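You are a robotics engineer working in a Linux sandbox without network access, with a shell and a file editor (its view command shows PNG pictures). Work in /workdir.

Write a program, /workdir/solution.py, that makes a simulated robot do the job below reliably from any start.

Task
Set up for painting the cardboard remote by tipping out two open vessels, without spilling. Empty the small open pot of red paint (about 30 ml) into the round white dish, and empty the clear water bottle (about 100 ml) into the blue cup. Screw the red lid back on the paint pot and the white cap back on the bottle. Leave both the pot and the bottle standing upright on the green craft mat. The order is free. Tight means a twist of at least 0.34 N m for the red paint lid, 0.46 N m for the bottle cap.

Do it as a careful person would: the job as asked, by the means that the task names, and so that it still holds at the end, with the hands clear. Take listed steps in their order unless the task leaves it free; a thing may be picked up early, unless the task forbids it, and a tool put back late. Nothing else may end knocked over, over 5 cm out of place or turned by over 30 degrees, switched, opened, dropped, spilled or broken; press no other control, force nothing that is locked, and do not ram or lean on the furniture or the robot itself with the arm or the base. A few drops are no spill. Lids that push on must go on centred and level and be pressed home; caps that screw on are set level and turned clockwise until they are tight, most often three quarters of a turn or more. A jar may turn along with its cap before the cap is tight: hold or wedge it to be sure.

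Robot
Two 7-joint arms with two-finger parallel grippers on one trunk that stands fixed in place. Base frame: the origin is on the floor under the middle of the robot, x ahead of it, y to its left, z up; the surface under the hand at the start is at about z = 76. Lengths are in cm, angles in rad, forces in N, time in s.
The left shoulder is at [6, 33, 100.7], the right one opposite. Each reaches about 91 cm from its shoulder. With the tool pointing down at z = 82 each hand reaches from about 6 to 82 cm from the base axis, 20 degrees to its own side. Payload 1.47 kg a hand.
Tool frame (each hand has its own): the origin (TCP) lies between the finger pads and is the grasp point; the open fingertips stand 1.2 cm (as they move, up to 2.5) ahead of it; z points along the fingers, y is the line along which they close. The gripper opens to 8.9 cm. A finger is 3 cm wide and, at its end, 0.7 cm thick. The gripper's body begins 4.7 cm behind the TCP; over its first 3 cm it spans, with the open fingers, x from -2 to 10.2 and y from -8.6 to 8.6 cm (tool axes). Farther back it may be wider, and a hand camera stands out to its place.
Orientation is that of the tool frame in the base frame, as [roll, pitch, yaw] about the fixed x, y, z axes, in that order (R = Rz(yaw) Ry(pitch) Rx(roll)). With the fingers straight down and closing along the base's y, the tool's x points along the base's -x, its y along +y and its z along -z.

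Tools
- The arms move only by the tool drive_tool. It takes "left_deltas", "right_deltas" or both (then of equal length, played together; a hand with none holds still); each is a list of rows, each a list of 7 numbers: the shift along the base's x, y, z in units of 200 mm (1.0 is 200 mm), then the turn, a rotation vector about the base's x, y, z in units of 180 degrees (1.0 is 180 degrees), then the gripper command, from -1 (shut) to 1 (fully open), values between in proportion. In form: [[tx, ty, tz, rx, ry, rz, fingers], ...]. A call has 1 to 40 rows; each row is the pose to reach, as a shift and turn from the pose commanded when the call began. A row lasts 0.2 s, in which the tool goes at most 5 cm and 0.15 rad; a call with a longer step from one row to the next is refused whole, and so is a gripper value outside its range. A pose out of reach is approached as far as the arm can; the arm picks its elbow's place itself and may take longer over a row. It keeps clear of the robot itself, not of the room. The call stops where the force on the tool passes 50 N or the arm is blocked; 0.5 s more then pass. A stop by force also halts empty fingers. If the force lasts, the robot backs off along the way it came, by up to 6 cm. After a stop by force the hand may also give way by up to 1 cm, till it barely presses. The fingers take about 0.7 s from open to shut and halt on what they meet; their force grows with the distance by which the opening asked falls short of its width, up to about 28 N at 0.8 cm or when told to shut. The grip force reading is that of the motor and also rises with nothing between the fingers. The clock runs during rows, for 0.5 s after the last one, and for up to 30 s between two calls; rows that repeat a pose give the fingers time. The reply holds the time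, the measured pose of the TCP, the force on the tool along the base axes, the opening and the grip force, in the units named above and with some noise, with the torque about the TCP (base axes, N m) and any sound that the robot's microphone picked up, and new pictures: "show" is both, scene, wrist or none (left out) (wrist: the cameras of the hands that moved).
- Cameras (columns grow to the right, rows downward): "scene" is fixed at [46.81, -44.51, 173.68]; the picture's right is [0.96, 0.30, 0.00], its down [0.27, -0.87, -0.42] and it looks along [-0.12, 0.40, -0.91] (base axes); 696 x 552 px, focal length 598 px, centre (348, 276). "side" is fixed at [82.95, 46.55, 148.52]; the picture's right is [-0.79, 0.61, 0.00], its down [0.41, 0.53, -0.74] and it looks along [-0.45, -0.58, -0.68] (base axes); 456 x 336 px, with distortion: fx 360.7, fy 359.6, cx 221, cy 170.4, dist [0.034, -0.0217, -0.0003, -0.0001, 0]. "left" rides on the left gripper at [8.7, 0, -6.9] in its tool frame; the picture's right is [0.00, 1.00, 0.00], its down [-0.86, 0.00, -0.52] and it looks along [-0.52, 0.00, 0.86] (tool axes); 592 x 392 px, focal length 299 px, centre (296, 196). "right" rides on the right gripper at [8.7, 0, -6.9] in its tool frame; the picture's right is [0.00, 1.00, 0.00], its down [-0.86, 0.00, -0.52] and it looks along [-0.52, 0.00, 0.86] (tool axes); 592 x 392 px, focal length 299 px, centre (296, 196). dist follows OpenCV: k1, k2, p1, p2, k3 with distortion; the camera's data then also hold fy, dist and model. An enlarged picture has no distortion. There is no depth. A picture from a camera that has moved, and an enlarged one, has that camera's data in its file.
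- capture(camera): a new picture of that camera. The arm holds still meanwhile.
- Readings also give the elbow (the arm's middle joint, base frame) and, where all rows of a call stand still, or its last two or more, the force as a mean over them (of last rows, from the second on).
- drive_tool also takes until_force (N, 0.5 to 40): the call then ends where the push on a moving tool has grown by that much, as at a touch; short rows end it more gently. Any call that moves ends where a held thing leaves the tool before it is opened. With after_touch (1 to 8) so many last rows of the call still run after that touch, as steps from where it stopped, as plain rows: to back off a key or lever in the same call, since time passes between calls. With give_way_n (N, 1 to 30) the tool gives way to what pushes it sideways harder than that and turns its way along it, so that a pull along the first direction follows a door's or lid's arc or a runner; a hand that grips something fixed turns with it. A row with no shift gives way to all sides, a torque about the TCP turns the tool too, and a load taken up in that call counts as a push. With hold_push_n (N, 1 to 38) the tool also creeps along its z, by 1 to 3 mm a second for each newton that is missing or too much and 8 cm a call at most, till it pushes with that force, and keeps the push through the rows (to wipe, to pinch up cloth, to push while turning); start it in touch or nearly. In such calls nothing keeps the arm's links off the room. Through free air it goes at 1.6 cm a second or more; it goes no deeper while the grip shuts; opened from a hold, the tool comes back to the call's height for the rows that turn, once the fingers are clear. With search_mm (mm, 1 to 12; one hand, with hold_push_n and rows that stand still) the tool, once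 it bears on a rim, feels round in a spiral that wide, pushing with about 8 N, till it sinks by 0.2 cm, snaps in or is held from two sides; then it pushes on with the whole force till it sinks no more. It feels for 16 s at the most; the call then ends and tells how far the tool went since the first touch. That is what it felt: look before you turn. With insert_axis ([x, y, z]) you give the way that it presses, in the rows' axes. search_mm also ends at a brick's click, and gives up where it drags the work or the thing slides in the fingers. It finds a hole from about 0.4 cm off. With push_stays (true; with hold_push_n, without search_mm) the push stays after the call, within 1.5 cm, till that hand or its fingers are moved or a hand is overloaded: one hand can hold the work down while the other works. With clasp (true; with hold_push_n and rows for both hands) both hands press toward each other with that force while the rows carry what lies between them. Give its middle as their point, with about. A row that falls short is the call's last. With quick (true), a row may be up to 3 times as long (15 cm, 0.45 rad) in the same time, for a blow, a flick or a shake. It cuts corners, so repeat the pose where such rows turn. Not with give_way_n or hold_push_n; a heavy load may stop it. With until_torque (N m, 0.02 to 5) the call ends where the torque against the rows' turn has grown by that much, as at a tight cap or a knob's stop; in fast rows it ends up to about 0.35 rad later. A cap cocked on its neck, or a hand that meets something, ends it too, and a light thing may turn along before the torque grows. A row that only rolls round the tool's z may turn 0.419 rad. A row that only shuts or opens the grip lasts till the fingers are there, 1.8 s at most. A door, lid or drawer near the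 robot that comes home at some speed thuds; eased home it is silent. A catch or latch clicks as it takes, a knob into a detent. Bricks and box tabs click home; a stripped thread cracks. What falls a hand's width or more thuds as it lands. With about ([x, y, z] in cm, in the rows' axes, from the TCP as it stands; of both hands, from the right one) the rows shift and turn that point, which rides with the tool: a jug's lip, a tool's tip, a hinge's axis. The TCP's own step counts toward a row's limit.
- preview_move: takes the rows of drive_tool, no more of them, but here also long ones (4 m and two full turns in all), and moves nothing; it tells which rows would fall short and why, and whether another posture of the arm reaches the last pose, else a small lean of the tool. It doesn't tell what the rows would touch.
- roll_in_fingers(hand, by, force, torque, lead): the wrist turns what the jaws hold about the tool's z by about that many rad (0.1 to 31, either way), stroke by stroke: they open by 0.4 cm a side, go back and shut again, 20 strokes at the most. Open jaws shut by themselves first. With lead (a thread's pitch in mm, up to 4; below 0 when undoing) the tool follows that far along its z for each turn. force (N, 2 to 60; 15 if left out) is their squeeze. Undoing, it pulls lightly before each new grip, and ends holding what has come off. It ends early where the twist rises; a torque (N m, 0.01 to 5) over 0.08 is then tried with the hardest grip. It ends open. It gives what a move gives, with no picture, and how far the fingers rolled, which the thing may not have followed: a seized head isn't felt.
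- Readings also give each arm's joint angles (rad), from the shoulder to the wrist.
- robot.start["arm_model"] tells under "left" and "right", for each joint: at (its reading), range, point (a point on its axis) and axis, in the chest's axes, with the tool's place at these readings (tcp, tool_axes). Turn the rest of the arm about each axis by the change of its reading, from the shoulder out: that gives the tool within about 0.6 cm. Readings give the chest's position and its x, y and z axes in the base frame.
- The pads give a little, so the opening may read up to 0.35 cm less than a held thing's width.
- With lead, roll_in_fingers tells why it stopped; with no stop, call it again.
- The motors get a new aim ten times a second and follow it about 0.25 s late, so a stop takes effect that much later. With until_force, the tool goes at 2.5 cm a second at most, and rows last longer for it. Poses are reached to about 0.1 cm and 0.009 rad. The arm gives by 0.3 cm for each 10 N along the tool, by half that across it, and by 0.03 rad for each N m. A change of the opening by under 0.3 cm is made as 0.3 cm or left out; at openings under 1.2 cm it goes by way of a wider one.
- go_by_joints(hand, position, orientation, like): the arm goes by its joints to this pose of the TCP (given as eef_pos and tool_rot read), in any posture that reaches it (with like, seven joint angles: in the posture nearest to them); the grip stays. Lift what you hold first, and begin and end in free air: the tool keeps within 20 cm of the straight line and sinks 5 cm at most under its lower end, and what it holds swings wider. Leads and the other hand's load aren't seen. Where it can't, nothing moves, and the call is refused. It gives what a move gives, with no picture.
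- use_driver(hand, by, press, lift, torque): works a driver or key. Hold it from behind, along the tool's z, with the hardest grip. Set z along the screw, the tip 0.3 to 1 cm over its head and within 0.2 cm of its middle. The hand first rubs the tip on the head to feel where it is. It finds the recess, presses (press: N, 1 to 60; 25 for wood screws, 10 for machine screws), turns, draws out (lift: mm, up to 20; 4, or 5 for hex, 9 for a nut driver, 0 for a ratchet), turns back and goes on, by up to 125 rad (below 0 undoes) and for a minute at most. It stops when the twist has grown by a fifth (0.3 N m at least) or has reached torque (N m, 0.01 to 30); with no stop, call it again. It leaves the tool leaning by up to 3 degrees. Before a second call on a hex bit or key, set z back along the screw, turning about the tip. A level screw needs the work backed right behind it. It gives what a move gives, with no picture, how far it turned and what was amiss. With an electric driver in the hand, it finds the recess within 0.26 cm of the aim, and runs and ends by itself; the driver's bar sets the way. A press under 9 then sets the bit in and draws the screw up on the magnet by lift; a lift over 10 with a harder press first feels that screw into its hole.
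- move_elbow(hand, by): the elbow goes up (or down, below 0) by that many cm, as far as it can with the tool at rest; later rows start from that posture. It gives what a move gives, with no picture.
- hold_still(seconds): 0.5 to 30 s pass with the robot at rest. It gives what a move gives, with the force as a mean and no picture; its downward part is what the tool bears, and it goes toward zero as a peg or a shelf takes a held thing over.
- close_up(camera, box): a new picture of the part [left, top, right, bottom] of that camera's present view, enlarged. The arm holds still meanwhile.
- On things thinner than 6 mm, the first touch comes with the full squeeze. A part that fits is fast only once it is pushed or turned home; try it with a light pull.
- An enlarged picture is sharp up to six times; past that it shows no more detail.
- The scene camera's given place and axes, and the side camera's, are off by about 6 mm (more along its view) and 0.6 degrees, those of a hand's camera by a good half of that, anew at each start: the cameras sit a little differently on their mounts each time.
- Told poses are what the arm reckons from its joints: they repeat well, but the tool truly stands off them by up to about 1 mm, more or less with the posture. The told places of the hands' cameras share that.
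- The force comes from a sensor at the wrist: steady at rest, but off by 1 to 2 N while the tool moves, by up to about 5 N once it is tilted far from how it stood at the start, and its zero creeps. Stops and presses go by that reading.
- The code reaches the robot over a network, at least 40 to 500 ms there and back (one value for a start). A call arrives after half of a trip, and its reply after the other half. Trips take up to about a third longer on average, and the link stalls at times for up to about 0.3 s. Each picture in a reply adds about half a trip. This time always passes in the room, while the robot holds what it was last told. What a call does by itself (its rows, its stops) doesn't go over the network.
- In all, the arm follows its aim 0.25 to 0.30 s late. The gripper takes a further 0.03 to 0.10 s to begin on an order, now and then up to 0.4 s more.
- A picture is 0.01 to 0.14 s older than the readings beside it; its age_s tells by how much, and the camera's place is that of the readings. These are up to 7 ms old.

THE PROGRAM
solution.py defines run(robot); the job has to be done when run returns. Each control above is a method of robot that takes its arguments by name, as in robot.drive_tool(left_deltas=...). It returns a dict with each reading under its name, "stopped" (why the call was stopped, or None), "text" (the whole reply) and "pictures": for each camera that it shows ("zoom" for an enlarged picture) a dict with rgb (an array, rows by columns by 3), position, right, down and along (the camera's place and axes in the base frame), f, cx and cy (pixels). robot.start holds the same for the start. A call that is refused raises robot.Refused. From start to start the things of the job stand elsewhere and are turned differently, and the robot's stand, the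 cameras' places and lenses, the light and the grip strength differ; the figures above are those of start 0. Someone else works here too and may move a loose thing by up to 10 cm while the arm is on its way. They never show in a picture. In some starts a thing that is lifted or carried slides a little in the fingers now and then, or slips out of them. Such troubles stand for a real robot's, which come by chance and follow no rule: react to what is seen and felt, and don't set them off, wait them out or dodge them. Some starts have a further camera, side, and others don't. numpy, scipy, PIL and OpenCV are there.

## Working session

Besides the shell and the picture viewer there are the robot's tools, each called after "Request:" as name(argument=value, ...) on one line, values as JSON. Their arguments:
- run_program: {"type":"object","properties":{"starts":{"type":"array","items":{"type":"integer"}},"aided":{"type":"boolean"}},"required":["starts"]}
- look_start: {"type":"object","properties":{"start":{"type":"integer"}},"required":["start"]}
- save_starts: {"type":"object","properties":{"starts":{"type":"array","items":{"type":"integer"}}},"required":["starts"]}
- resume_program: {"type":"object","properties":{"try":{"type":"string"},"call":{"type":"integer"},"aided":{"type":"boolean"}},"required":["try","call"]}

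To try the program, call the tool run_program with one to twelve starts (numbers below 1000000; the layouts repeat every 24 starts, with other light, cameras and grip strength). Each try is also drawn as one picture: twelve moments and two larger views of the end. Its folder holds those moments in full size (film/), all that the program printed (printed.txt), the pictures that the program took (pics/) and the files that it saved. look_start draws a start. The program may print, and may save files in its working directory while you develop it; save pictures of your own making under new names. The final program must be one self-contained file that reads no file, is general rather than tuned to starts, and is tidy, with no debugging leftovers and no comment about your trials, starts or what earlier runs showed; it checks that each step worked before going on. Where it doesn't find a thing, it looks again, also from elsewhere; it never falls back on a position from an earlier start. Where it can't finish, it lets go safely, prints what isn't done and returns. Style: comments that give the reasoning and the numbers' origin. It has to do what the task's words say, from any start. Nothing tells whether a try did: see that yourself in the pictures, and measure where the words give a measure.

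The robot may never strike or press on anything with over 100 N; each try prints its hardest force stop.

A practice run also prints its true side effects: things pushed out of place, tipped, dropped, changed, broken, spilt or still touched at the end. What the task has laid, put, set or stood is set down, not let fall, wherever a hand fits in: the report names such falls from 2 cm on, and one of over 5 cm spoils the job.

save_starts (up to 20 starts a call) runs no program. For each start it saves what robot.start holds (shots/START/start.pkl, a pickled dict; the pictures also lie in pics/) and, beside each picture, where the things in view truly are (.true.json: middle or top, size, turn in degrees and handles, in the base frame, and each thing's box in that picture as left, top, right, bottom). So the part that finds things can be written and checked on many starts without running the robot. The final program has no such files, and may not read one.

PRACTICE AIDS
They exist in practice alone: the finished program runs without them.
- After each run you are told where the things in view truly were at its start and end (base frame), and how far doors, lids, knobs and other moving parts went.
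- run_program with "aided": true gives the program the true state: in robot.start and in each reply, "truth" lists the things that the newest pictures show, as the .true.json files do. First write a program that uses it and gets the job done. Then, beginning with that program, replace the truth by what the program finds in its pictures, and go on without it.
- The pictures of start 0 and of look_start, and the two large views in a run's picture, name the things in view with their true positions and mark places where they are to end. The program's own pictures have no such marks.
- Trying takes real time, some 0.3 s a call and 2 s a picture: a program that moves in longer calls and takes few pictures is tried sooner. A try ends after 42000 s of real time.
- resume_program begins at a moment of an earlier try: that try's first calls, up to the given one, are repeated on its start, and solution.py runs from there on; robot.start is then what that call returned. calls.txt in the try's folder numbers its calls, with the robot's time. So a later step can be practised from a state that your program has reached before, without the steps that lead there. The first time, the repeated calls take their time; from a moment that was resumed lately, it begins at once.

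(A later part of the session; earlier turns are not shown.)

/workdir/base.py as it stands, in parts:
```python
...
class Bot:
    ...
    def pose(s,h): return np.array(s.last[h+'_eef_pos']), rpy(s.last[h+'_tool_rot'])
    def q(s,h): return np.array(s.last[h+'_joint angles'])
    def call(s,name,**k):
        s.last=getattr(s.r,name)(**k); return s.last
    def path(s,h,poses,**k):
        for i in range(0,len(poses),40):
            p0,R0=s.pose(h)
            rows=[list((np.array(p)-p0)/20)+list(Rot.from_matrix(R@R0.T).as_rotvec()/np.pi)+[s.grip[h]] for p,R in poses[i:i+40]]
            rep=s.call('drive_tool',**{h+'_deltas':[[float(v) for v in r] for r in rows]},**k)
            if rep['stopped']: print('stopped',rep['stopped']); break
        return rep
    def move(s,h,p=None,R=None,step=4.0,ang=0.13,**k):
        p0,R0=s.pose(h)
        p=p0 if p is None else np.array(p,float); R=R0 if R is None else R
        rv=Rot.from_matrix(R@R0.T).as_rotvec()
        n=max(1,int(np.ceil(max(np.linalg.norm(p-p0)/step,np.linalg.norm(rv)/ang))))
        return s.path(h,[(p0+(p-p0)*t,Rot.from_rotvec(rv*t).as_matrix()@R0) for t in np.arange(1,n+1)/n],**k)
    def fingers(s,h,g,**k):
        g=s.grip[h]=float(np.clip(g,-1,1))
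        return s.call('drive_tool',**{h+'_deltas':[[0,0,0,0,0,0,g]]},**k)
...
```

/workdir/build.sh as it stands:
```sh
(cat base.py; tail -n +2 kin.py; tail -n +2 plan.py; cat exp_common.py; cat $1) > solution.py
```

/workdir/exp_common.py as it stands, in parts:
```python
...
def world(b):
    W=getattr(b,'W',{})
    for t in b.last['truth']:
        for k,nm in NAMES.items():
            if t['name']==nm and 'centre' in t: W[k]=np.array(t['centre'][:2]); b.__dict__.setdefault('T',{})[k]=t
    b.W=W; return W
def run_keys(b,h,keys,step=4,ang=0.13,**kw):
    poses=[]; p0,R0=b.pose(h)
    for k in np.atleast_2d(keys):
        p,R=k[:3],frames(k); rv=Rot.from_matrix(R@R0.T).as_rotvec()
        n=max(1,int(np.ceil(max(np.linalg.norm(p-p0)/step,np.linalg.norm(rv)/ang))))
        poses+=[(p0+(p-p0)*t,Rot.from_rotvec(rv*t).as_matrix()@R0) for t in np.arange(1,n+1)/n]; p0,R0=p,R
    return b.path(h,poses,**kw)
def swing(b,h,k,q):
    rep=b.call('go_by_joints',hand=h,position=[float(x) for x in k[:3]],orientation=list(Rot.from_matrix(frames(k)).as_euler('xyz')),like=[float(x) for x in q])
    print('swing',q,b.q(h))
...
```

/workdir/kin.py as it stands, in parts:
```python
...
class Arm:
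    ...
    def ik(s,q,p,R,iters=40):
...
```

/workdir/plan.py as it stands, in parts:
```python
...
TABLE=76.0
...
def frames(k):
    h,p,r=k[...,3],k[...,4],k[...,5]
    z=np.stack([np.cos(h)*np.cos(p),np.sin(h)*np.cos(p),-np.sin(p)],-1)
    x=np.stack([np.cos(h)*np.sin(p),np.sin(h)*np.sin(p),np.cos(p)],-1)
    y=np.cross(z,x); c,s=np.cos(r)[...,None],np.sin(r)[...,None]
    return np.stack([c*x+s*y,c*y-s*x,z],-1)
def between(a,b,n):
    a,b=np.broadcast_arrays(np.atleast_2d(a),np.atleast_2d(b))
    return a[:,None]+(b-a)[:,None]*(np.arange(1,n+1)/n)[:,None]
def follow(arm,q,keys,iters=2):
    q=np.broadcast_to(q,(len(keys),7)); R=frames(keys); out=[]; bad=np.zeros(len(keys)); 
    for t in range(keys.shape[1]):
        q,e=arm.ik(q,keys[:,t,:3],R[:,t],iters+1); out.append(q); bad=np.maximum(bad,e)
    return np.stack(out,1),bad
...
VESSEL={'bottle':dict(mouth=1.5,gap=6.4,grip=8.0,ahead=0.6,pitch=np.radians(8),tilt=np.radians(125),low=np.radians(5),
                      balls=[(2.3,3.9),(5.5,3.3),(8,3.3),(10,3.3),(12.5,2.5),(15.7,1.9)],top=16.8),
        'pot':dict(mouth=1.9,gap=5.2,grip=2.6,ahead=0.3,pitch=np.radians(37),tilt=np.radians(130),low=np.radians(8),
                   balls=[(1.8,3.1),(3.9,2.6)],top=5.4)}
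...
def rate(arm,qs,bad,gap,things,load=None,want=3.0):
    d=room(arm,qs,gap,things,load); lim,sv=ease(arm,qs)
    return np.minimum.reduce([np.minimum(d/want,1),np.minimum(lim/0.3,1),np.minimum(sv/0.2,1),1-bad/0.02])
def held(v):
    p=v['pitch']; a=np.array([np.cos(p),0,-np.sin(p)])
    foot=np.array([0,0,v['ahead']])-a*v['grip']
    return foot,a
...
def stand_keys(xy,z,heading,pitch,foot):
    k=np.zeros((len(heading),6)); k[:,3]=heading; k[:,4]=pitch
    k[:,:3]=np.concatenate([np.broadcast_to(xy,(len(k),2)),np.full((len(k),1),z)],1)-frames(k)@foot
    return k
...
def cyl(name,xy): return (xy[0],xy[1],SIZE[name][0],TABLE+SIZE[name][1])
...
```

Request:
resume_program(try="008_start0", call=191, aided=true)

```text
start 0: the program ran to its end; ended at 345 s after 37 calls; force stops 0; side effects: water bottle/cap is still touched; picture: runs/009_start0/film.png
truly, at the start (base frame, cm): red paint pot middle [53.4, 16.5, 78.7], turned -116.0 degrees; mixing dish middle [35.5, -10.9, 77.5], turned -93.0 degrees; green craft mat top [69.7, 2.9, 76.3], turned -92.0 degrees; water bottle middle [35.8, -36.9, 84.4], turned -85.0 degrees; brush water cup middle [51.5, -6.5, 80.3], turned -141.0 degrees; red paint lid middle [37.6, 18.8, 76.6], turned -92.0 degrees; bottle cap middle [59.5, -21.8, 76.8], turned -92.0 degrees; green craft mat middle [69.7, 2.9, 76.1], turned -93.0 degrees; card offcut middle [64.4, 24.5, 76.5], turned 38.0 degrees; card offcut middle [63.5, 28.6, 76.5], turned -67.0 degrees
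truly, at the end (base frame, cm): red paint pot middle [64.7, 11.9, 79.0], turned -86.0 degrees; mixing dish middle [35.5, -10.9, 77.5], turned -93.0 degrees; green craft mat top [69.7, 2.9, 76.3], turned -92.0 degrees; water bottle middle [64.7, -6.1, 84.7], turned -85.0 degrees; brush water cup middle [51.5, -6.5, 80.3], turned -141.0 degrees; bottle cap middle [64.8, -6.0, 92.9], turned -92.0 degrees; green craft mat middle [69.7, 2.9, 76.1], turned -93.0 degrees; eraser middle [82.9, -6.9, 76.6], turned -84.0 degrees; pencil middle [83.8, 8.6, 76.4], turned -90.0 degrees; ruler middle [87.2, 4.5, 76.1], turned -93.0 degrees; number key middle [86.2, -20.2, 76.5], turned -62.0 degrees; power key middle [88.8, -19.6, 76.5], turned 119.0 degrees; number key middle [87.8, -21.7, 76.5], turned 122.0 degrees; number key middle [86.9, -23.7, 76.5], turned -116.0 degrees; black paint lid middle [95.6, -0.8, 81.1], turned -82.0 degrees; number key middle [85.7, -25.9, 76.5], turned -99.0 degrees
start p [64.7  -6.05 96.36] q7 -2.79 F [0.5, -0.4, 0.5] T [0.07, 0.09, 0.0] gap 3.71 | ([64.7, -6.0, 84.7], -84.0, 0) ([64.8, -6.1, 94.6], -91.0, 0) 
(0, 0) p [64.66 -5.94 94.69] q7 -2.78 F [0.4, -0.6, 1.3] T [0.11, 0.05, 0.0] gap 3.71 | ([64.8, -6.0, 84.7], -84.0, 0) ([64.7, -6.0, 92.9], -91.0, 0) 
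(0.1, 0) p [64.79 -5.94 94.7 ] q7 -2.78 F [0.6, -0.7, 0.8] T [0.12, 0.09, 0.0] gap 3.71 | ([64.9, -6.0, 84.7], -84.0, 0) ([64.9, -6.0, 92.9], -91.0, 0) 
(-0.1, 0) p [64.57 -6.04 94.69] q7 -2.78 F [0.5, -0.2, 2.4] T [0.09, 0.05, 0.0] gap 3.71 | ([64.6, -6.0, 84.7], -84.0, 0) ([64.6, -6.0, 92.9], -91.0, 0) 
(0, 0.1) p [64.73 -5.95 94.7 ] q7 -2.78 F [0.0, -0.5, 3.2] T [0.1, 0.01, 0.0] gap 3.71 | ([64.8, -6.0, 84.7], -84.0, 0) ([64.8, -6.0, 92.9], -91.0, 0) 
(0, -0.1) p [64.72 -6.09 94.68] q7 -2.78 F [0.4, -0.5, 1.8] T [0.11, 0.09, 0.0] gap 3.71 | ([64.8, -6.1, 84.7], -84.0, 0) ([64.8, -6.1, 92.9], -91.0, 0) 
(-0.2, 0) p [64.47 -6.03 94.7 ] q7 -2.78 F [0.6, -0.6, 2.9] T [0.12, 0.08, 0.0] gap 3.71 | ([64.6, -6.1, 84.7], -84.0, 0) ([64.6, -6.1, 92.9], -91.0, 0) 
(0.2, 0) p [64.98 -6.03 94.7 ] q7 -2.79 F [0.2, -0.4, 3.4] T [0.07, 0.05, 0.0] gap 3.71 | ([65.0, -6.0, 84.7], -84.0, 0) ([65.0, -6.0, 92.9], -91.0, 0) 
search p [64.7  -6.02 94.68] q7 -2.77 F [1.0, -1.0, 8.8] T [0.12, -0.16, 0.0] gap 3.71 | ([64.7, -6.1, 84.7], -85.0, 0) ([64.8, -6.0, 92.9], -92.0, 1) 
t: 344.6
left_eef_pos: [40.13, 37.95, 113.95]
left_tool_rot: [-3.14, -0.925, -0.873]
left_contact_force: [-0.5, 0.4, -0.4]
left_mean force: [-0.52, 0.61, -0.59]
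left_torque: [-0.05, -0.11, 0.02]
left_finger_gap: 8.89
left_grasp_force: 0.0
left_joint angles: [0.182, -0.855, -0.588, 2.428, 0.456, 1.117, -1.321]
left_elbow: [-12.4, 39.31, 123.21]
right_eef_pos: [64.7, -6.02, 94.68]
right_tool_rot: [-3.14, 0.01, -2.859]
right_contact_force: [1.0, -1.0, 8.8]
right_mean force: [0.19, -1.15, 7.78]
right_torque: [0.12, -0.16, 0.0]
right_finger_gap: 3.71
right_grasp_force: 28.3
right_joint angles: [0.012, 0.74, 0.688, 1.189, -0.457, 1.353, -2.765]
right_elbow: [28.7, -29.4, 119.59]
right joints allow a turn about the tool's z of: [6.283, -0.349]
the right tool went since the first touch: [-0.06, 0.0, 0.0]
chest position: [-0.01, -0.0, 100.7]
chest axes: [[1.0, 0.0, 0.0002], [0.0, 1.0, 0.0], [-0.0002, 0.0, 1.0]]
```

```bash
cd /workdir; cut -c1-300 runs/009_start0/printed.txt | head -12
```

```text
start p [64.7  -6.05 96.36] q7 -2.79 F [0.5, -0.4, 0.5] T [0.07, 0.09, 0.0] gap 3.71 | ([64.7, -6.0, 84.7], -84.0, 0) ([64.8, -6.1, 94.6], -91.0, 0) 
(0, 0) p [64.66 -5.94 94.69] q7 -2.78 F [0.4, -0.6, 1.3] T [0.11, 0.05, 0.0] gap 3.71 | ([64.8, -6.0, 84.7], -84.0, 0) ([64.7, -6.0, 92.9], -91.0, 0) 
(0.1, 0) p [64.79 -5.94 94.7 ] q7 -2.78 F [0.6, -0.7, 0.8] T [0.12, 0.09, 0.0] gap 3.71 | ([64.9, -6.0, 84.7], -84.0, 0) ([64.9, -6.0, 92.9], -91.0, 0) 
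(-0.1, 0) p [64.57 -6.04 94.69] q7 -2.78 F [0.5, -0.2, 2.4] T [0.09, 0.05, 0.0] gap 3.71 | ([64.6, -6.0, 84.7], -84.0, 0) ([64.6, -6.0, 92.9], -91.0, 0) 
(0, 0.1) p [64.73 -5.95 94.7 ] q7 -2.78 F [0.0, -0.5, 3.2] T [0.1, 0.01, 0.0] gap 3.71 | ([64.8, -6.0, 84.7], -84.0, 0) ([64.8, -6.0, 92.9], -91.0, 0) 
(0, -0.1) p [64.72 -6.09 94.68] q7 -2.78 F [0.4, -0.5, 1.8] T [0.11, 0.09, 0.0] gap 3.71 | ([64.8, -6.1, 84.7], -84.0, 0) ([64.8, -6.1, 92.9], -91.0, 0) 
(-0.2, 0) p [64.47 -6.03 94.7 ] q7 -2.78 F [0.6, -0.6, 2.9] T [0.12, 0.08, 0.0] gap 3.71 | ([64.6, -6.1, 84.7], -84.0, 0) ([64.6, -6.1, 92.9], -91.0, 0) 
(0.2, 0) p [64.98 -6.03 94.7 ] q7 -2.79 F [0.2, -0.4, 3.4] T [0.07, 0.05, 0.0] gap 3.71 | ([65.0, -6.0, 84.7], -84.0, 0) ([65.0, -6.0, 92.9], -91.0, 0) 
search p [64.7  -6.02 94.68] q7 -2.77 F [1.0, -1.0, 8.8] T [0.12, -0.16, 0.0] gap 3.71 | ([64.7, -6.1, 84.7], -85.0, 0) ([64.8, -6.0, 92.9], -92.0, 1) 
t: 344.6
left_eef_pos: [40.13, 37.95, 113.95]
left_tool_rot: [-3.14, -0.925, -0.873]
```

```bash
cd /workdir; tail -3 runs/009_start0/calls.txt; cat > e3.py <<'E'
def run(robot):
    b=Bot(robot); h='right'; b.grip[h]=-1
    def info(tag,r=None):
        r=b.last; world(b); T=b.T
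        print(tag,'p',b.pose(h)[0],'q7 %.2f'%b.q(h)[6],'F',r[h+'_contact_force'],'T',r[h+'_torque'],'|',*[(T[k]['centre'],T[k]['yaw'],T[k]['tilt']) for k in ('bottle','cap') if k in T],(r['stopped'] or '')[:90])
    info('start'); p0=b.pose(h)[0]
    b.move(h,p0+[0,0,1.6]); b.call('hold_still',seconds=1); info('up')
    r=b.call('drive_tool',right_deltas=[[0,0,-.005*j,0,0,0,-1] for j in range(1,26)],until_force=3); info('down')
    b.call('drive_tool',right_deltas=[[0,0,0,0,0,0,-1]]*5,hold_push_n=10); info('push')
    for i in range(15):
        r=b.call('drive_tool',right_deltas=[[0,0,0,0,0,-.1*j/np.pi,-1] for j in range(1,5)],hold_push_n=10,until_torque=.5); info('turn%d'%i)
        if r['stopped']: break
E
sh build.sh e3.py
```

```text
226 325.7 s drive_tool
227 326.6 s drive_tool
228 344.6 s drive_tool
```

Request:
resume_program(try="009_start0", call=228, aided=true)

```text
start 0: the program ran to its end; ended at 374 s after 19 calls; force stops 0; side effects: water bottle/cap is still touched; picture: runs/010_start0/film.png
truly, at the start (base frame, cm): red paint pot middle [53.4, 16.5, 78.7], turned -116.0 degrees; mixing dish middle [35.5, -10.9, 77.5], turned -93.0 degrees; green craft mat top [69.7, 2.9, 76.3], turned -92.0 degrees; water bottle middle [35.8, -36.9, 84.4], turned -85.0 degrees; brush water cup middle [51.5, -6.5, 80.3], turned -141.0 degrees; red paint lid middle [37.6, 18.8, 76.6], turned -92.0 degrees; bottle cap middle [59.5, -21.8, 76.8], turned -92.0 degrees; green craft mat middle [69.7, 2.9, 76.1], turned -93.0 degrees; card offcut middle [64.4, 24.5, 76.5], turned 38.0 degrees; card offcut middle [63.5, 28.6, 76.5], turned -67.0 degrees
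truly, at the end (base frame, cm): red paint pot middle [64.7, 12.0, 79.0], turned -86.0 degrees; mixing dish middle [35.5, -10.9, 77.5], turned -93.0 degrees; green craft mat top [69.7, 2.9, 76.3], turned -92.0 degrees; water bottle middle [64.7, -6.1, 84.7], turned 178.0 degrees; brush water cup middle [51.5, -6.5, 80.3], turned -141.0 degrees; bottle cap middle [64.7, -6.1, 92.7], turned -74.0 degrees; green craft mat middle [69.7, 2.9, 76.1], turned -93.0 degrees; eraser middle [82.9, -6.9, 76.6], turned -84.0 degrees; pencil middle [83.8, 8.6, 76.4], turned -90.0 degrees; ruler middle [87.2, 4.5, 76.1], turned -93.0 degrees; number key middle [86.2, -20.2, 76.5], turned -62.0 degrees; power key middle [88.8, -19.6, 76.5], turned 119.0 degrees; number key middle [87.8, -21.7, 76.5], turned 122.0 degrees; number key middle [86.9, -23.7, 76.5], turned -116.0 degrees; black paint lid middle [95.6, -0.8, 81.1], turned -82.0 degrees; number key middle [85.7, -25.9, 76.5], turned -99.0 degrees
4.73] q7 -2.79 F [0.3, -0.6, 1.8] T [0.08, 0.06, 0.0] | ([64.5, -6.2, 84.7], -84.0, 1) ([64.6, -6.1, 93.0], -91.0, 1) stopped in row 12 (right hand): the force on the tool changed by as much as was asked; the
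push p [64.53 -6.03 94.7 ] q7 -2.78 F [-1.4, -2.0, 10.1] T [0.0, 0.24, -0.01] | ([64.5, -6.2, 84.7], -84.0, 1) ([64.6, -6.1, 93.0], -91.0, 1) 
turn0 p [64.53 -6.07 94.68] q7 -2.41 F [-1.8, -1.6, 10.3] T [-0.14, 0.17, -0.01] | ([64.5, -6.1, 84.7], -86.0, 1) ([64.6, -6.1, 92.9], -114.0, 1) 
turn1 p [64.53 -5.97 94.65] q7 -2.03 F [-0.8, -1.0, 9.5] T [0.08, 0.08, -0.01] | ([64.5, -6.0, 84.7], -92.0, 1) ([64.6, -6.0, 92.9], -137.0, 1) 
turn2 p [64.55 -6.04 94.63] q7 -1.66 F [0.0, -0.2, 9.0] T [0.01, 0.0, 0.01] | ([64.6, -6.0, 84.7], -94.0, 1) ([64.6, -6.1, 92.9], -159.0, 1) 
turn3 p [64.54 -6.05 94.61] q7 -1.28 F [-0.7, -0.5, 8.8] T [-0.09, 0.14, -0.01] | ([64.6, -6.0, 84.7], -97.0, 1) ([64.6, -6.1, 92.9], 178.0, 1) 
turn4 p [64.57 -6.09 94.59] q7 -0.90 F [0.4, -0.9, 9.2] T [-0.11, 0.07, 0.01] | ([64.6, -6.0, 84.7], -99.0, 1) ([64.6, -6.1, 92.8], 155.0, 1) 
turn5 p [64.58 -6.09 94.57] q7 -0.53 F [1.0, -0.7, 8.7] T [-0.03, 0.03, 0.03] | ([64.7, -6.0, 84.7], -102.0, 1) ([64.6, -6.1, 92.8], 132.0, 1) 
turn6 p [64.59 -6.06 94.53] q7 -0.15 F [0.1, -0.5, 9.2] T [0.04, 0.13, 0.01] | ([64.7, -6.1, 84.7], -104.0, 1) ([64.6, -6.1, 92.8], 109.0, 1) 
turn7 p [64.64 -6.06 94.5 ] q7 0.23 F [0.4, -0.9, 9.3] T [0.08, 0.17, 0.02] | ([64.7, -6.0, 84.7], -105.0, 1) ([64.6, -6.1, 92.8], 86.0, 1) 
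turn8 p [64.63 -6.05 94.48] q7 0.61 F [0.6, -1.0, 10.0] T [0.06, 0.19, 0.03] | ([64.7, -6.0, 84.7], -107.0, 1) ([64.6, -6.1, 92.7], 63.0, 1) 
turn9 p [64.66 -6.09 94.45] q7 0.99 F [0.5, -0.7, 8.2] T [0.1, 0.1, 0.01] | ([64.7, -6.1, 84.7], -108.0, 1) ([64.7, -6.1, 92.7], 40.0, 1) 
turn10 p [64.58 -6.06 94.44] q7 1.37 F [0.5, -1.7, 9.6] T [0.04, 0.22, 0.01] | ([64.7, -6.1, 84.7], -109.0, 1) ([64.6, -6.1, 92.7], 17.0, 1) 
turn11 p [64.62 -6.16 94.39] q7 1.75 F [0.7, -1.5, 10.4] T [-0.08, 0.27, 0.03] | ([64.7, -6.2, 84.7], -115.0, 1) ([64.6, -6.1, 92.7], -6.0, 1) 
turn12 p [64.46 -6.06 94.36] q7 2.12 F [-2.1, -1.3, 9.8] T [0.08, 0.25, 0.03] | ([64.5, -6.1, 84.7], -136.0, 0) ([64.5, -6.0, 92.7], -28.0, 0) 
turn13 p [64.58 -6.03 94.38] q7 2.50 F [0.1, -0.5, 9.9] T [0.13, 0.19, 0.06] | ([64.6, -6.0, 84.7], -159.0, 0) ([64.6, -6.0, 92.7], -51.0, 0) 
turn14 p [64.57 -6.11 94.36] q7 2.87 F [-0.4, -0.7, 10.4] T [0.08, 0.17, 0.06] | ([64.7, -6.1, 84.7], 178.0, 0) ([64.7, -6.1, 92.7], -74.0, 0)
```

```bash
cd /workdir; cut -c1-300 runs/010_start0/printed.txt | head -8
```

```text
start p [64.68 -5.99 94.69] q7 -2.77 F [1.0, -1.0, 8.8] T [0.12, -0.16, 0.0] | ([64.7, -6.1, 84.7], -85.0, 0) ([64.8, -6.0, 92.9], -92.0, 1) 
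up p [64.45 -6.12 95.62] q7 -2.79 F [0.5, -0.6, 0.0] T [0.1, 0.06, 0.0] | ([64.4, -6.2, 85.6], -84.0, 1) ([64.5, -6.1, 93.9], -91.0, 1) 
down p [64.56 -6.07 94.73] q7 -2.79 F [0.3, -0.6, 1.8] T [0.08, 0.06, 0.0] | ([64.5, -6.2, 84.7], -84.0, 1) ([64.6, -6.1, 93.0], -91.0, 1) stopped in row 12 (right hand): the force on the tool changed by as much as was asked; the
push p [64.53 -6.03 94.7 ] q7 -2.78 F [-1.4, -2.0, 10.1] T [0.0, 0.24, -0.01] | ([64.5, -6.2, 84.7], -84.0, 1) ([64.6, -6.1, 93.0], -91.0, 1) 
turn0 p [64.53 -6.07 94.68] q7 -2.41 F [-1.8, -1.6, 10.3] T [-0.14, 0.17, -0.01] | ([64.5, -6.1, 84.7], -86.0, 1) ([64.6, -6.1, 92.9], -114.0, 1) 
turn1 p [64.53 -5.97 94.65] q7 -2.03 F [-0.8, -1.0, 9.5] T [0.08, 0.08, -0.01] | ([64.5, -6.0, 84.7], -92.0, 1) ([64.6, -6.0, 92.9], -137.0, 1) 
turn2 p [64.55 -6.04 94.63] q7 -1.66 F [0.0, -0.2, 9.0] T [0.01, 0.0, 0.01] | ([64.6, -6.0, 84.7], -94.0, 1) ([64.6, -6.1, 92.9], -159.0, 1) 
turn3 p [64.54 -6.05 94.61] q7 -1.28 F [-0.7, -0.5, 8.8] T [-0.09, 0.14, -0.01] | ([64.6, -6.0, 84.7], -97.0, 1) ([64.6, -6.1, 92.9], 178.0, 1) 
```

```bash
cd /workdir
cat > e4.py <<'E'
def run(robot):
    b=Bot(robot); h='right'; b.grip[h]=-1; st=pickle.load(open('/workdir/shots/0/start.pkl','rb'))
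    A={x:Arm(st,x) for x in ('left','right')}
    def info(tag,r=None):
        r=b.last; world(b); T=b.T
        print(tag,'p',b.pose(h)[0],'q7 %.2f'%b.q(h)[6],'F',r[h+'_contact_force'],'T',r[h+'_torque'],'L',r['left_contact_force'],r['left_torque'][2],r['left_finger_gap'],'|',*[(T[k]['centre'],T[k]['yaw'],T[k]['tilt']) for k in ('bottle','cap') if k in T],(r['stopped'] or '')[:90])
    info('start'); W=dict(bottle=np.array([64.7,-6.1]),pot=[64.7,11.9],cup=[51.5,-6.5],dish=[35.5,-10.9],lid=[37.6,18.8])
    arm=A['left']; things=[cyl(k,W[k]) for k in W if k!='bottle']
    v=dict(VESSEL['bottle']); v['grip']=7.5; v['ahead']=1.0; foot,a=held(v)
    heads=np.radians(np.arange(-100,0,5)); g=stand_keys(W['bottle'],TABLE+.3,heads,v['pitch'],foot)
    pre=g.copy(); pre[:,:3]-=frames(g)[:,:,2]*9; hov=pre.copy(); hov[:,2]=100; hov[:,:2]-=frames(g)[:,:2,2]*4
    seeds=np.array([[j1,0,j3,1.8,j5,1.2,-1] for j1 in (-.6,.4) for j3 in (0,-.8) for j5 in (-2,0,1,2)])
    K=np.repeat(np.arange(len(g)),len(seeds)); q,e=arm.ik(np.tile(seeds,(len(g),1)),hov[K,:3],frames(hov[K]))
    qs,bad=follow(arm,q,np.concatenate([between(hov[K],pre[K],5),between(pre[K],g[K],4)],1))
    s=rate(arm,qs,np.maximum(bad,e),8.9,things,want=2); i=np.argmax(s); print(s.reshape(len(g),-1).max(1),np.degrees(heads[K[i]]),qs[i,-1])
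    b.fingers(h,.2); b.path(h,[(b.pose(h)[0]+[0,0,.3],Rot.from_rotvec([0,0,.4*j]).as_matrix()@b.pose(h)[1]) for j in range(1,8)]); info('back')
    swing(b,'left',hov[K[i]],q[i]); run_keys(b,'left',pre[K[i]]); run_keys(b,'left',g[K[i]],step=1.5); info('at')
    b.fingers('left',-1,show='both'); info('held'); b.move(h,b.pose(h)[0]-[0,0,.2]); b.fingers(h,-1); info('shut')
    for i in range(25):
        r=b.call('drive_tool',right_deltas=[[0,0,0,0,0,-.03*j/np.pi,-1] for j in range(1,3)]); info('turn%d'%i)
        if r['stopped'] or r[h+'_torque'][2]>1.3 or 'sound' in r['text']: break
    print(r['text'])
E
sh build.sh e4.py
```

```text
(no output)
```

Request:
resume_program(try="010_start0", call=247, aided=true)

```text
start 0: the program crashed; ended at 376 s after 2 calls; force stops 0; side effects: none; picture: runs/011_start0/film.png
truly, at the start (base frame, cm): red paint pot middle [53.4, 16.5, 78.7], turned -116.0 degrees; mixing dish middle [35.5, -10.9, 77.5], turned -93.0 degrees; green craft mat top [69.7, 2.9, 76.3], turned -92.0 degrees; water bottle middle [35.8, -36.9, 84.4], turned -85.0 degrees; brush water cup middle [51.5, -6.5, 80.3], turned -141.0 degrees; red paint lid middle [37.6, 18.8, 76.6], turned -92.0 degrees; bottle cap middle [59.5, -21.8, 76.8], turned -92.0 degrees; green craft mat middle [69.7, 2.9, 76.1], turned -93.0 degrees; card offcut middle [64.4, 24.5, 76.5], turned 38.0 degrees; card offcut middle [63.5, 28.6, 76.5], turned -67.0 degrees
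truly, at the end (base frame, cm): red paint pot middle [64.7, 12.0, 79.0], turned -86.0 degrees; mixing dish middle [35.5, -10.9, 77.5], turned -93.0 degrees; green craft mat top [69.7, 2.9, 76.3], turned -92.0 degrees; water bottle middle [64.7, -6.1, 84.7], turned 178.0 degrees; brush water cup middle [51.5, -6.5, 80.3], turned -141.0 degrees; bottle cap middle [64.7, -6.1, 92.7], turned -74.0 degrees; green craft mat middle [69.7, 2.9, 76.1], turned -93.0 degrees; eraser middle [82.9, -6.9, 76.6], turned -84.0 degrees; pencil middle [83.8, 8.6, 76.4], turned -90.0 degrees; ruler middle [87.2, 4.5, 76.1], turned -93.0 degrees; number key middle [86.2, -20.2, 76.5], turned -62.0 degrees; power key middle [88.8, -19.6, 76.5], turned 119.0 degrees; number key middle [87.8, -21.7, 76.5], turned 122.0 degrees; number key middle [86.9, -23.7, 76.5], turned -116.0 degrees; number key middle [85.7, -25.9, 76.5], turned -99.0 degrees; black paint lid middle [95.6, -0.8, 81.1], turned -82.0 degrees
start p [64.61 -6.11 94.37] q7 2.87 F [-0.4, -0.7, 10.4] T [0.08, 0.17, 0.06] L [-0.4, 0.4, -0.8] 0.01 8.89 | ([64.7, -6.1, 84.7], 178.0, 0) ([64.7, -6.1, 92.7], -74.0, 0) 
[-0.65 -0.65 -0.65 -0.65 -0.65  0.02  0.18 -0.21 -0.51 -0.53 -0.49 -0.53 -0.55 -1.68 -1.04 -1.15 -1.29 -1.31 -1.31 -1.31] -70.0 [ 1.    0.98 -0.78  1.83  2.47  1.45 -2.35]
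Traceback (most recent call last):
  File "solution.py", line 252, in run
    b.fingers(h,.2); b.path(h,[(b.pose(h)[0]+[0,0,.3],Rot.from_rotvec([0,0,.4*j]).as_matrix()@b.pose(h)[1]) for j in range(1,8)]); info('back')
                     ~~~~~~^^^^^^^^^^^^^^^^^^^^^^^^^^^^^^^^^^^^^^^^^^^^^^^^^^^^^^^^^^^^^^^^^^^^^^^^^^^^^^^^^^^^^^^^^^^^^^^^^^^^^^
  File "solution.py", line 24, in path
    rep=s.call('drive_tool',**{h+'_deltas':[[float(v) for v in r] for r in rows]},**k)
  File "solution.py", line 19, in call
    s.last=getattr(s.r,name)(**k); return s.last
           ~~~~~~~~~~~~~~~~~^^^^^
Refused: row 1 steps farther than a row can; nothing moved
```

```bash
cd /workdir; cut -c1-260 runs/011_start0/printed.txt | head -34
```

```text
start p [64.61 -6.11 94.37] q7 2.87 F [-0.4, -0.7, 10.4] T [0.08, 0.17, 0.06] L [-0.4, 0.4, -0.8] 0.01 8.89 | ([64.7, -6.1, 84.7], 178.0, 0) ([64.7, -6.1, 92.7], -74.0, 0) 
[-0.65 -0.65 -0.65 -0.65 -0.65  0.02  0.18 -0.21 -0.51 -0.53 -0.49 -0.53 -0.55 -1.68 -1.04 -1.15 -1.29 -1.31 -1.31 -1.31] -70.0 [ 1.    0.98 -0.78  1.83  2.47  1.45 -2.35]
Traceback (most recent call last):
  File "solution.py", line 252, in run
    b.fingers(h,.2); b.path(h,[(b.pose(h)[0]+[0,0,.3],Rot.from_rotvec([0,0,.4*j]).as_matrix()@b.pose(h)[1]) for j in range(1,8)]); info('back')
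                     ~~~~~~^^^^^^^^^^^^^^^^^^^^^^^^^^^^^^^^^^^^^^^^^^^^^^^^^^^^^^^^^^^^^^^^^^^^^^^^^^^^^^^^^^^^^^^^^^^^^^^^^^^^^^
  File "solution.py", line 24, in path
    rep=s.call('drive_tool',**{h+'_deltas':[[float(v) for v in r] for r in rows]},**k)
  File "solution.py", line 19, in call
    s.last=getattr(s.r,name)(**k); return s.last
           ~~~~~~~~~~~~~~~~~^^^^^
Refused: row 1 steps farther than a row can; nothing moved
```

```bash
cd /workdir; sed -i 's/Rot.from_rotvec(\[0,0,.4\*j\]).as_matrix()@b.pose(h)\[1\]) for j in range(1,8)/Rot.from_rotvec([0,0,.14*j]).as_matrix()@b.pose(h)[1]) for j in range(1,21)/' e4.py; sh build.sh e4.py
```

```text
(no output)
```

Request:
resume_program(try="010_start0", call=247, aided=true)

```text
start 0: the program ran to its end; ended at 420 s after 33 calls; force stops 0; side effects: water bottle is still touched; water bottle/cap is still touched; picture: runs/012_start0/film.png
truly, at the start (base frame, cm): red paint pot middle [53.4, 16.5, 78.7], turned -116.0 degrees; mixing dish middle [35.5, -10.9, 77.5], turned -93.0 degrees; green craft mat top [69.7, 2.9, 76.3], turned -92.0 degrees; water bottle middle [35.8, -36.9, 84.4], turned -85.0 degrees; brush water cup middle [51.5, -6.5, 80.3], turned -141.0 degrees; red paint lid middle [37.6, 18.8, 76.6], turned -92.0 degrees; bottle cap middle [59.5, -21.8, 76.8], turned -92.0 degrees; green craft mat middle [69.7, 2.9, 76.1], turned -93.0 degrees; card offcut middle [64.4, 24.5, 76.5], turned 38.0 degrees; card offcut middle [63.5, 28.6, 76.5], turned -67.0 degrees
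truly, at the end (base frame, cm): red paint pot middle [64.7, 12.0, 79.0], turned -86.0 degrees; mixing dish middle [35.5, -10.9, 77.5], turned -93.0 degrees; green craft mat top [69.7, 2.9, 76.3], turned -92.0 degrees; water bottle middle [64.7, -6.3, 84.7], turned 177.0 degrees; brush water cup middle [51.5, -6.5, 80.3], turned -141.0 degrees; bottle cap middle [64.6, -6.3, 92.7], turned -101.0 degrees; green craft mat middle [69.7, 2.9, 76.1], turned -93.0 degrees; eraser middle [82.9, -6.9, 76.6], turned -84.0 degrees; pencil middle [83.8, 8.6, 76.4], turned -90.0 degrees; ruler middle [87.2, 4.5, 76.1], turned -93.0 degrees; number key middle [86.2, -20.2, 76.5], turned -62.0 degrees; power key middle [88.8, -19.6, 76.5], turned 119.0 degrees; number key middle [87.8, -21.7, 76.5], turned 122.0 degrees; number key middle [86.9, -23.7, 76.5], turned -116.0 degrees; card offcut middle [64.4, 24.5, 76.5], turned 38.0 degrees; number key middle [85.7, -25.9, 76.5], turned -99.0 degrees
 [64.45 -6.11 93.73] q7 1.12 F [0.0, -0.1, 0.6] T [0.17, 0.08, 0.73] L [-0.3, -1.0, -0.2] -0.65 5.69 | ([64.7, -6.3, 84.7], 177.0, 0) ([64.7, -6.3, 92.7], -101.0, 0) 
turn16 p [64.49 -6.18 93.72] q7 1.17 F [0.4, 0.8, 0.6] T [0.13, 0.05, 0.9] L [-0.4, -1.3, -0.2] -0.85 5.69 | ([64.7, -6.3, 84.7], 176.0, 0) ([64.6, -6.3, 92.7], -102.0, 0) 
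turn17 p [64.52 -6.17 93.72] q7 1.23 F [0.8, 0.6, 0.5] T [0.13, 0.09, 0.8] L [-0.7, -1.3, 0.0] -0.76 5.69 | ([64.7, -6.3, 84.7], 177.0, 0) ([64.6, -6.3, 92.7], -101.0, 0) 
turn18 p [64.53 -6.15 93.72] q7 1.28 F [0.5, 0.8, 0.6] T [0.16, 0.05, 0.87] L [-0.9, -0.7, -0.1] -0.84 5.69 | ([64.7, -6.3, 84.7], 177.0, 0) ([64.6, -6.3, 92.7], -102.0, 0) 
turn19 p [64.52 -6.13 93.73] q7 1.34 F [0.9, -0.1, 0.9] T [0.1, 0.09, 0.94] L [-1.1, -0.4, -0.1] -0.9 5.69 | ([64.6, -6.3, 84.7], 176.0, 0) ([64.6, -6.2, 92.7], -102.0, 0) 
turn20 p [64.54 -6.14 93.72] q7 1.39 F [0.5, 0.1, 0.3] T [0.12, 0.04, 0.99] L [-1.0, -0.1, -0.2] -0.95 5.69 | ([64.6, -6.3, 84.7], 176.0, 0) ([64.6, -6.2, 92.7], -102.0, 0) 
turn21 p [64.54 -6.13 93.72] q7 1.45 F [0.8, -0.3, 1.1] T [0.11, 0.09, 1.01] L [-0.7, 0.0, -0.3] -1.0 5.69 | ([64.6, -6.3, 84.7], 176.0, 0) ([64.6, -6.2, 92.7], -102.0, 0) 
turn22 p [64.54 -6.12 93.74] q7 1.51 F [0.7, 0.0, 0.6] T [0.21, 0.09, 0.93] L [-0.4, -0.5, -0.3] -0.89 5.69 | ([64.7, -6.3, 84.7], 176.0, 0) ([64.6, -6.2, 92.7], -102.0, 0) 
turn23 p [64.51 -6.19 93.72] q7 1.57 F [1.5, 0.3, 0.8] T [0.16, -0.01, 0.86] L [-1.6, -0.5, -0.1] -0.84 5.69 | ([64.6, -6.3, 84.7], 176.0, 0) ([64.6, -6.3, 92.7], -102.0, 0) 
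turn24 p [64.54 -6.14 93.74] q7 1.62 F [1.4, 0.8, 0.7] T [0.16, 0.07, 0.71] L [-1.1, -0.9, -0.1] -0.73 5.69 | ([64.7, -6.3, 84.7], 177.0, 0) ([64.6, -6.3, 92.7], -101.0, 0) 
t: 419.8
left_eef_pos: [64.33, -5.28, 84.03]
left_tool_rot: [-3.131, -1.424, -1.255]
left_contact_force: [-1.1, -0.9, -0.1]
left_torque: [0.06, -0.13, -0.73]
left_finger_gap: 5.69
left_grasp_force: 26.9
left_joint angles: [0.965, 0.962, -0.75, 1.808, 2.424, 1.443, -2.365]
left_elbow: [23.91, 13.48, 114.29]
right_eef_pos: [64.54, -6.14, 93.74]
right_tool_rot: [-3.14, 0.0, -1.234]
right_contact_force: [1.4, 0.8, 0.7]
right_torque: [0.16, 0.07, 0.71]
right_finger_gap: 3.71
right_grasp_force: 27.0
right_joint angles: [0.508, 0.646, -0.119, 1.225, 0.075, 1.272, 1.625]
right_elbow: [25.29, -22.9, 120.99]
right joints allow a turn about the tool's z of: [1.571, -5.061]
chest position: [-0.0, -0.0, 100.7]
chest axes: [[1.0, 0.0, 0.0], [0.0, 1.0, 0.0], [0.0, 0.0, 1.0]]
```

```bash
cd /workdir; cut -c1-220 runs/012_start0/printed.txt | sed -n 3,32p
```

```text
back p [64.5  -6.09 93.9 ] q7 0.23 F [0.2, -0.4, 0.8] T [0.08, 0.03, 0.0] L [-0.5, 0.1, -0.6] 0.04 8.89 | ([64.7, -6.1, 84.7], 178.0, 0) ([64.7, -6.1, 92.7], -74.0, 0) 
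swing [ 1.18  0.51 -1.18  2.16  2.07  1.51 -2.26] [ 1.13  0.46 -1.12  2.16  2.04  1.47 -2.28]
at p [64.5  -6.09 93.91] q7 0.24 F [0.6, -0.8, 0.5] T [0.13, 0.09, 0.0] L [-0.1, 0.4, -0.7] 0.0 8.89 | ([64.7, -6.1, 84.7], 178.0, 0) ([64.7, -6.1, 92.7], -74.0, 0) 
held p [64.5  -6.09 93.91] q7 0.24 F [0.6, -0.7, 0.7] T [0.13, 0.08, 0.0] L [-0.2, 0.3, -0.6] 0.01 5.69 | ([64.7, -6.3, 84.7], 178.0, 0) ([64.7, -6.3, 92.7], -74.0, 0) 
shut p [64.55 -6.16 93.77] q7 0.24 F [0.8, -3.0, 0.9] T [0.08, 0.02, -0.02] L [-1.1, 2.9, -0.3] 0.09 5.69 | ([64.7, -6.2, 84.7], 179.0, 0) ([64.7, -6.1, 92.7], -74.0, 0) 
turn0 p [64.53 -6.13 93.77] q7 0.28 F [0.9, -3.2, 1.1] T [-0.04, 0.01, 0.23] L [-1.2, 3.5, -0.6] -0.18 5.69 | ([64.7, -6.2, 84.7], 178.0, 0) ([64.7, -6.1, 92.7], -77.0, 0) 
turn1 p [64.51 -6.13 93.76] q7 0.34 F [1.2, -3.9, 0.9] T [0.1, 0.06, 0.35] L [-1.5, 3.2, -0.7] -0.28 5.69 | ([64.7, -6.2, 84.7], 178.0, 0) ([64.7, -6.1, 92.7], -80.0, 0) 
turn2 p [64.48 -6.17 93.76] q7 0.39 F [1.3, -3.7, 0.9] T [0.11, 0.09, 0.45] L [-1.2, 3.0, -0.6] -0.41 5.69 | ([64.7, -6.2, 84.7], 178.0, 0) ([64.7, -6.2, 92.7], -83.0, 0) 
turn3 p [64.47 -6.13 93.76] q7 0.44 F [0.9, -3.7, 0.8] T [0.08, 0.01, 0.55] L [-1.2, 3.2, -0.7] -0.49 5.69 | ([64.7, -6.2, 84.7], 178.0, 0) ([64.7, -6.1, 92.7], -86.0, 0) 
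turn4 p [64.52 -6.12 93.75] q7 0.50 F [0.7, -3.9, 0.7] T [-0.09, 0.05, 0.67] L [-0.7, 3.8, -0.8] -0.58 5.69 | ([64.7, -6.2, 84.7], 177.0, 0) ([64.7, -6.1, 92.7], -90.0, 0) 
turn5 p [64.51 -6.09 93.75] q7 0.55 F [0.5, -4.1, 1.4] T [0.02, 0.06, 0.77] L [-0.6, 3.7, -0.6] -0.69 5.69 | ([64.7, -6.2, 84.7], 177.0, 0) ([64.7, -6.1, 92.7], -93.0, 0) 
turn6 p [64.45 -6.14 93.73] q7 0.61 F [1.0, -3.9, 0.9] T [0.07, 0.05, 0.83] L [-1.1, 3.4, -0.5] -0.76 5.69 | ([64.6, -6.2, 84.7], 177.0, 0) ([64.6, -6.2, 92.7], -95.0, 0) 
turn7 p [64.5  -6.16 93.75] q7 0.67 F [2.0, -4.1, 0.8] T [0.1, 0.05, 0.79] L [-1.9, 3.5, -0.6] -0.75 5.69 | ([64.6, -6.3, 84.7], 177.0, 0) ([64.6, -6.2, 92.7], -95.0, 0) 
turn8 p [64.56 -6.15 93.76] q7 0.72 F [2.2, -3.9, 0.4] T [0.08, 0.09, 0.82] L [-1.9, 3.2, -0.5] -0.75 5.69 | ([64.6, -6.3, 84.7], 177.0, 0) ([64.6, -6.2, 92.7], -95.0, 0) 
turn9 p [64.56 -6.15 93.75] q7 0.78 F [1.3, -4.5, 1.8] T [-0.07, 0.07, 0.85] L [-2.1, 3.6, -0.6] -0.76 5.69 | ([64.6, -6.2, 84.7], 177.0, 1) ([64.6, -6.2, 92.7], -98.0, 0) 
turn10 p [64.56 -6.12 93.75] q7 0.83 F [1.5, -4.8, 1.5] T [0.02, 0.04, 0.86] L [-1.5, 3.9, -0.6] -0.83 5.69 | ([64.6, -6.2, 84.7], 177.0, 1) ([64.6, -6.1, 92.7], -101.0, 0) 
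turn11 p [64.53 -6.14 93.75] q7 0.88 F [1.2, -4.2, 1.0] T [0.02, 0.01, 1.03] L [-1.3, 3.6, -0.6] -1.0 5.69 | ([64.6, -6.2, 84.7], 176.0, 1) ([64.6, -6.2, 92.7], -102.0, 0) 
turn12 p [64.49 -6.14 93.75] q7 0.94 F [1.5, -4.2, 1.0] T [0.03, 0.06, 1.04] L [-1.5, 3.7, -0.3] -1.01 5.69 | ([64.6, -6.3, 84.7], 176.0, 1) ([64.5, -6.1, 92.7], -102.0, 1) 
turn13 p [64.46 -6.1  93.75] q7 1.00 F [1.0, -4.0, 0.5] T [0.08, 0.02, 0.97] L [-1.4, 3.2, -0.5] -0.88 5.69 | ([64.6, -6.3, 84.7], 176.0, 1) ([64.5, -6.1, 92.7], -102.0, 1) 
turn14 p [64.45 -6.11 93.74] q7 1.06 F [0.8, -3.5, 0.4] T [0.16, 0.0, 0.92] L [-1.0, 2.3, -0.5] -0.88 5.69 | ([64.6, -6.3, 84.7], 176.0, 1) ([64.6, -6.2, 92.7], -102.0, 1) 
turn15 p [64.45 -6.11 93.73] q7 1.12 F [0.0, -0.1, 0.6] T [0.17, 0.08, 0.73] L [-0.3, -1.0, -0.2] -0.65 5.69 | ([64.7, -6.3, 84.7], 177.0, 0) ([64.7, -6.3, 92.7], -101.0, 0) 
turn16 p [64.49 -6.18 93.72] q7 1.17 F [0.4, 0.8, 0.6] T [0.13, 0.05, 0.9] L [-0.4, -1.3, -0.2] -0.85 5.69 | ([64.7, -6.3, 84.7], 176.0, 0) ([64.6, -6.3, 92.7], -102.0, 0) 
turn17 p [64.52 -6.17 93.72] q7 1.23 F [0.8, 0.6, 0.5] T [0.13, 0.09, 0.8] L [-0.7, -1.3, 0.0] -0.76 5.69 | ([64.7, -6.3, 84.7], 177.0, 0) ([64.6, -6.3, 92.7], -101.0, 0) 
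turn18 p [64.53 -6.15 93.72] q7 1.28 F [0.5, 0.8, 0.6] T [0.16, 0.05, 0.87] L [-0.9, -0.7, -0.1] -0.84 5.69 | ([64.7, -6.3, 84.7], 177.0, 0) ([64.6, -6.3, 92.7], -102.0, 0) 
turn19 p [64.52 -6.13 93.73] q7 1.34 F [0.9, -0.1, 0.9] T [0.1, 0.09, 0.94] L [-1.1, -0.4, -0.1] -0.9 5.69 | ([64.6, -6.3, 84.7], 176.0, 0) ([64.6, -6.2, 92.7], -102.0, 0) 
turn20 p [64.54 -6.14 93.72] q7 1.39 F [0.5, 0.1, 0.3] T [0.12, 0.04, 0.99] L [-1.0, -0.1, -0.2] -0.95 5.69 | ([64.6, -6.3, 84.7], 176.0, 0) ([64.6, -6.2, 92.7], -102.0, 0) 
turn21 p [64.54 -6.13 93.72] q7 1.45 F [0.8, -0.3, 1.1] T [0.11, 0.09, 1.01] L [-0.7, 0.0, -0.3] -1.0 5.69 | ([64.6, -6.3, 84.7], 176.0, 0) ([64.6, -6.2, 92.7], -102.0, 0) 
turn22 p [64.54 -6.12 93.74] q7 1.51 F [0.7, 0.0, 0.6] T [0.21, 0.09, 0.93] L [-0.4, -0.5, -0.3] -0.89 5.69 | ([64.7, -6.3, 84.7], 176.0, 0) ([64.6, -6.2, 92.7], -102.0, 0) 
turn23 p [64.51 -6.19 93.72] q7 1.57 F [1.5, 0.3, 0.8] T [0.16, -0.01, 0.86] L [-1.6, -0.5, -0.1] -0.84 5.69 | ([64.6, -6.3, 84.7], 176.0, 0) ([64.6, -6.3, 92.7], -102.0, 0) 
turn24 p [64.54 -6.14 93.74] q7 1.62 F [1.4, 0.8, 0.7] T [0.16, 0.07, 0.71] L [-1.1, -0.9, -0.1] -0.73 5.69 | ([64.7, -6.3, 84.7], 177.0, 0) ([64.6, -6.3, 92.7], -101.0, 0) 
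```

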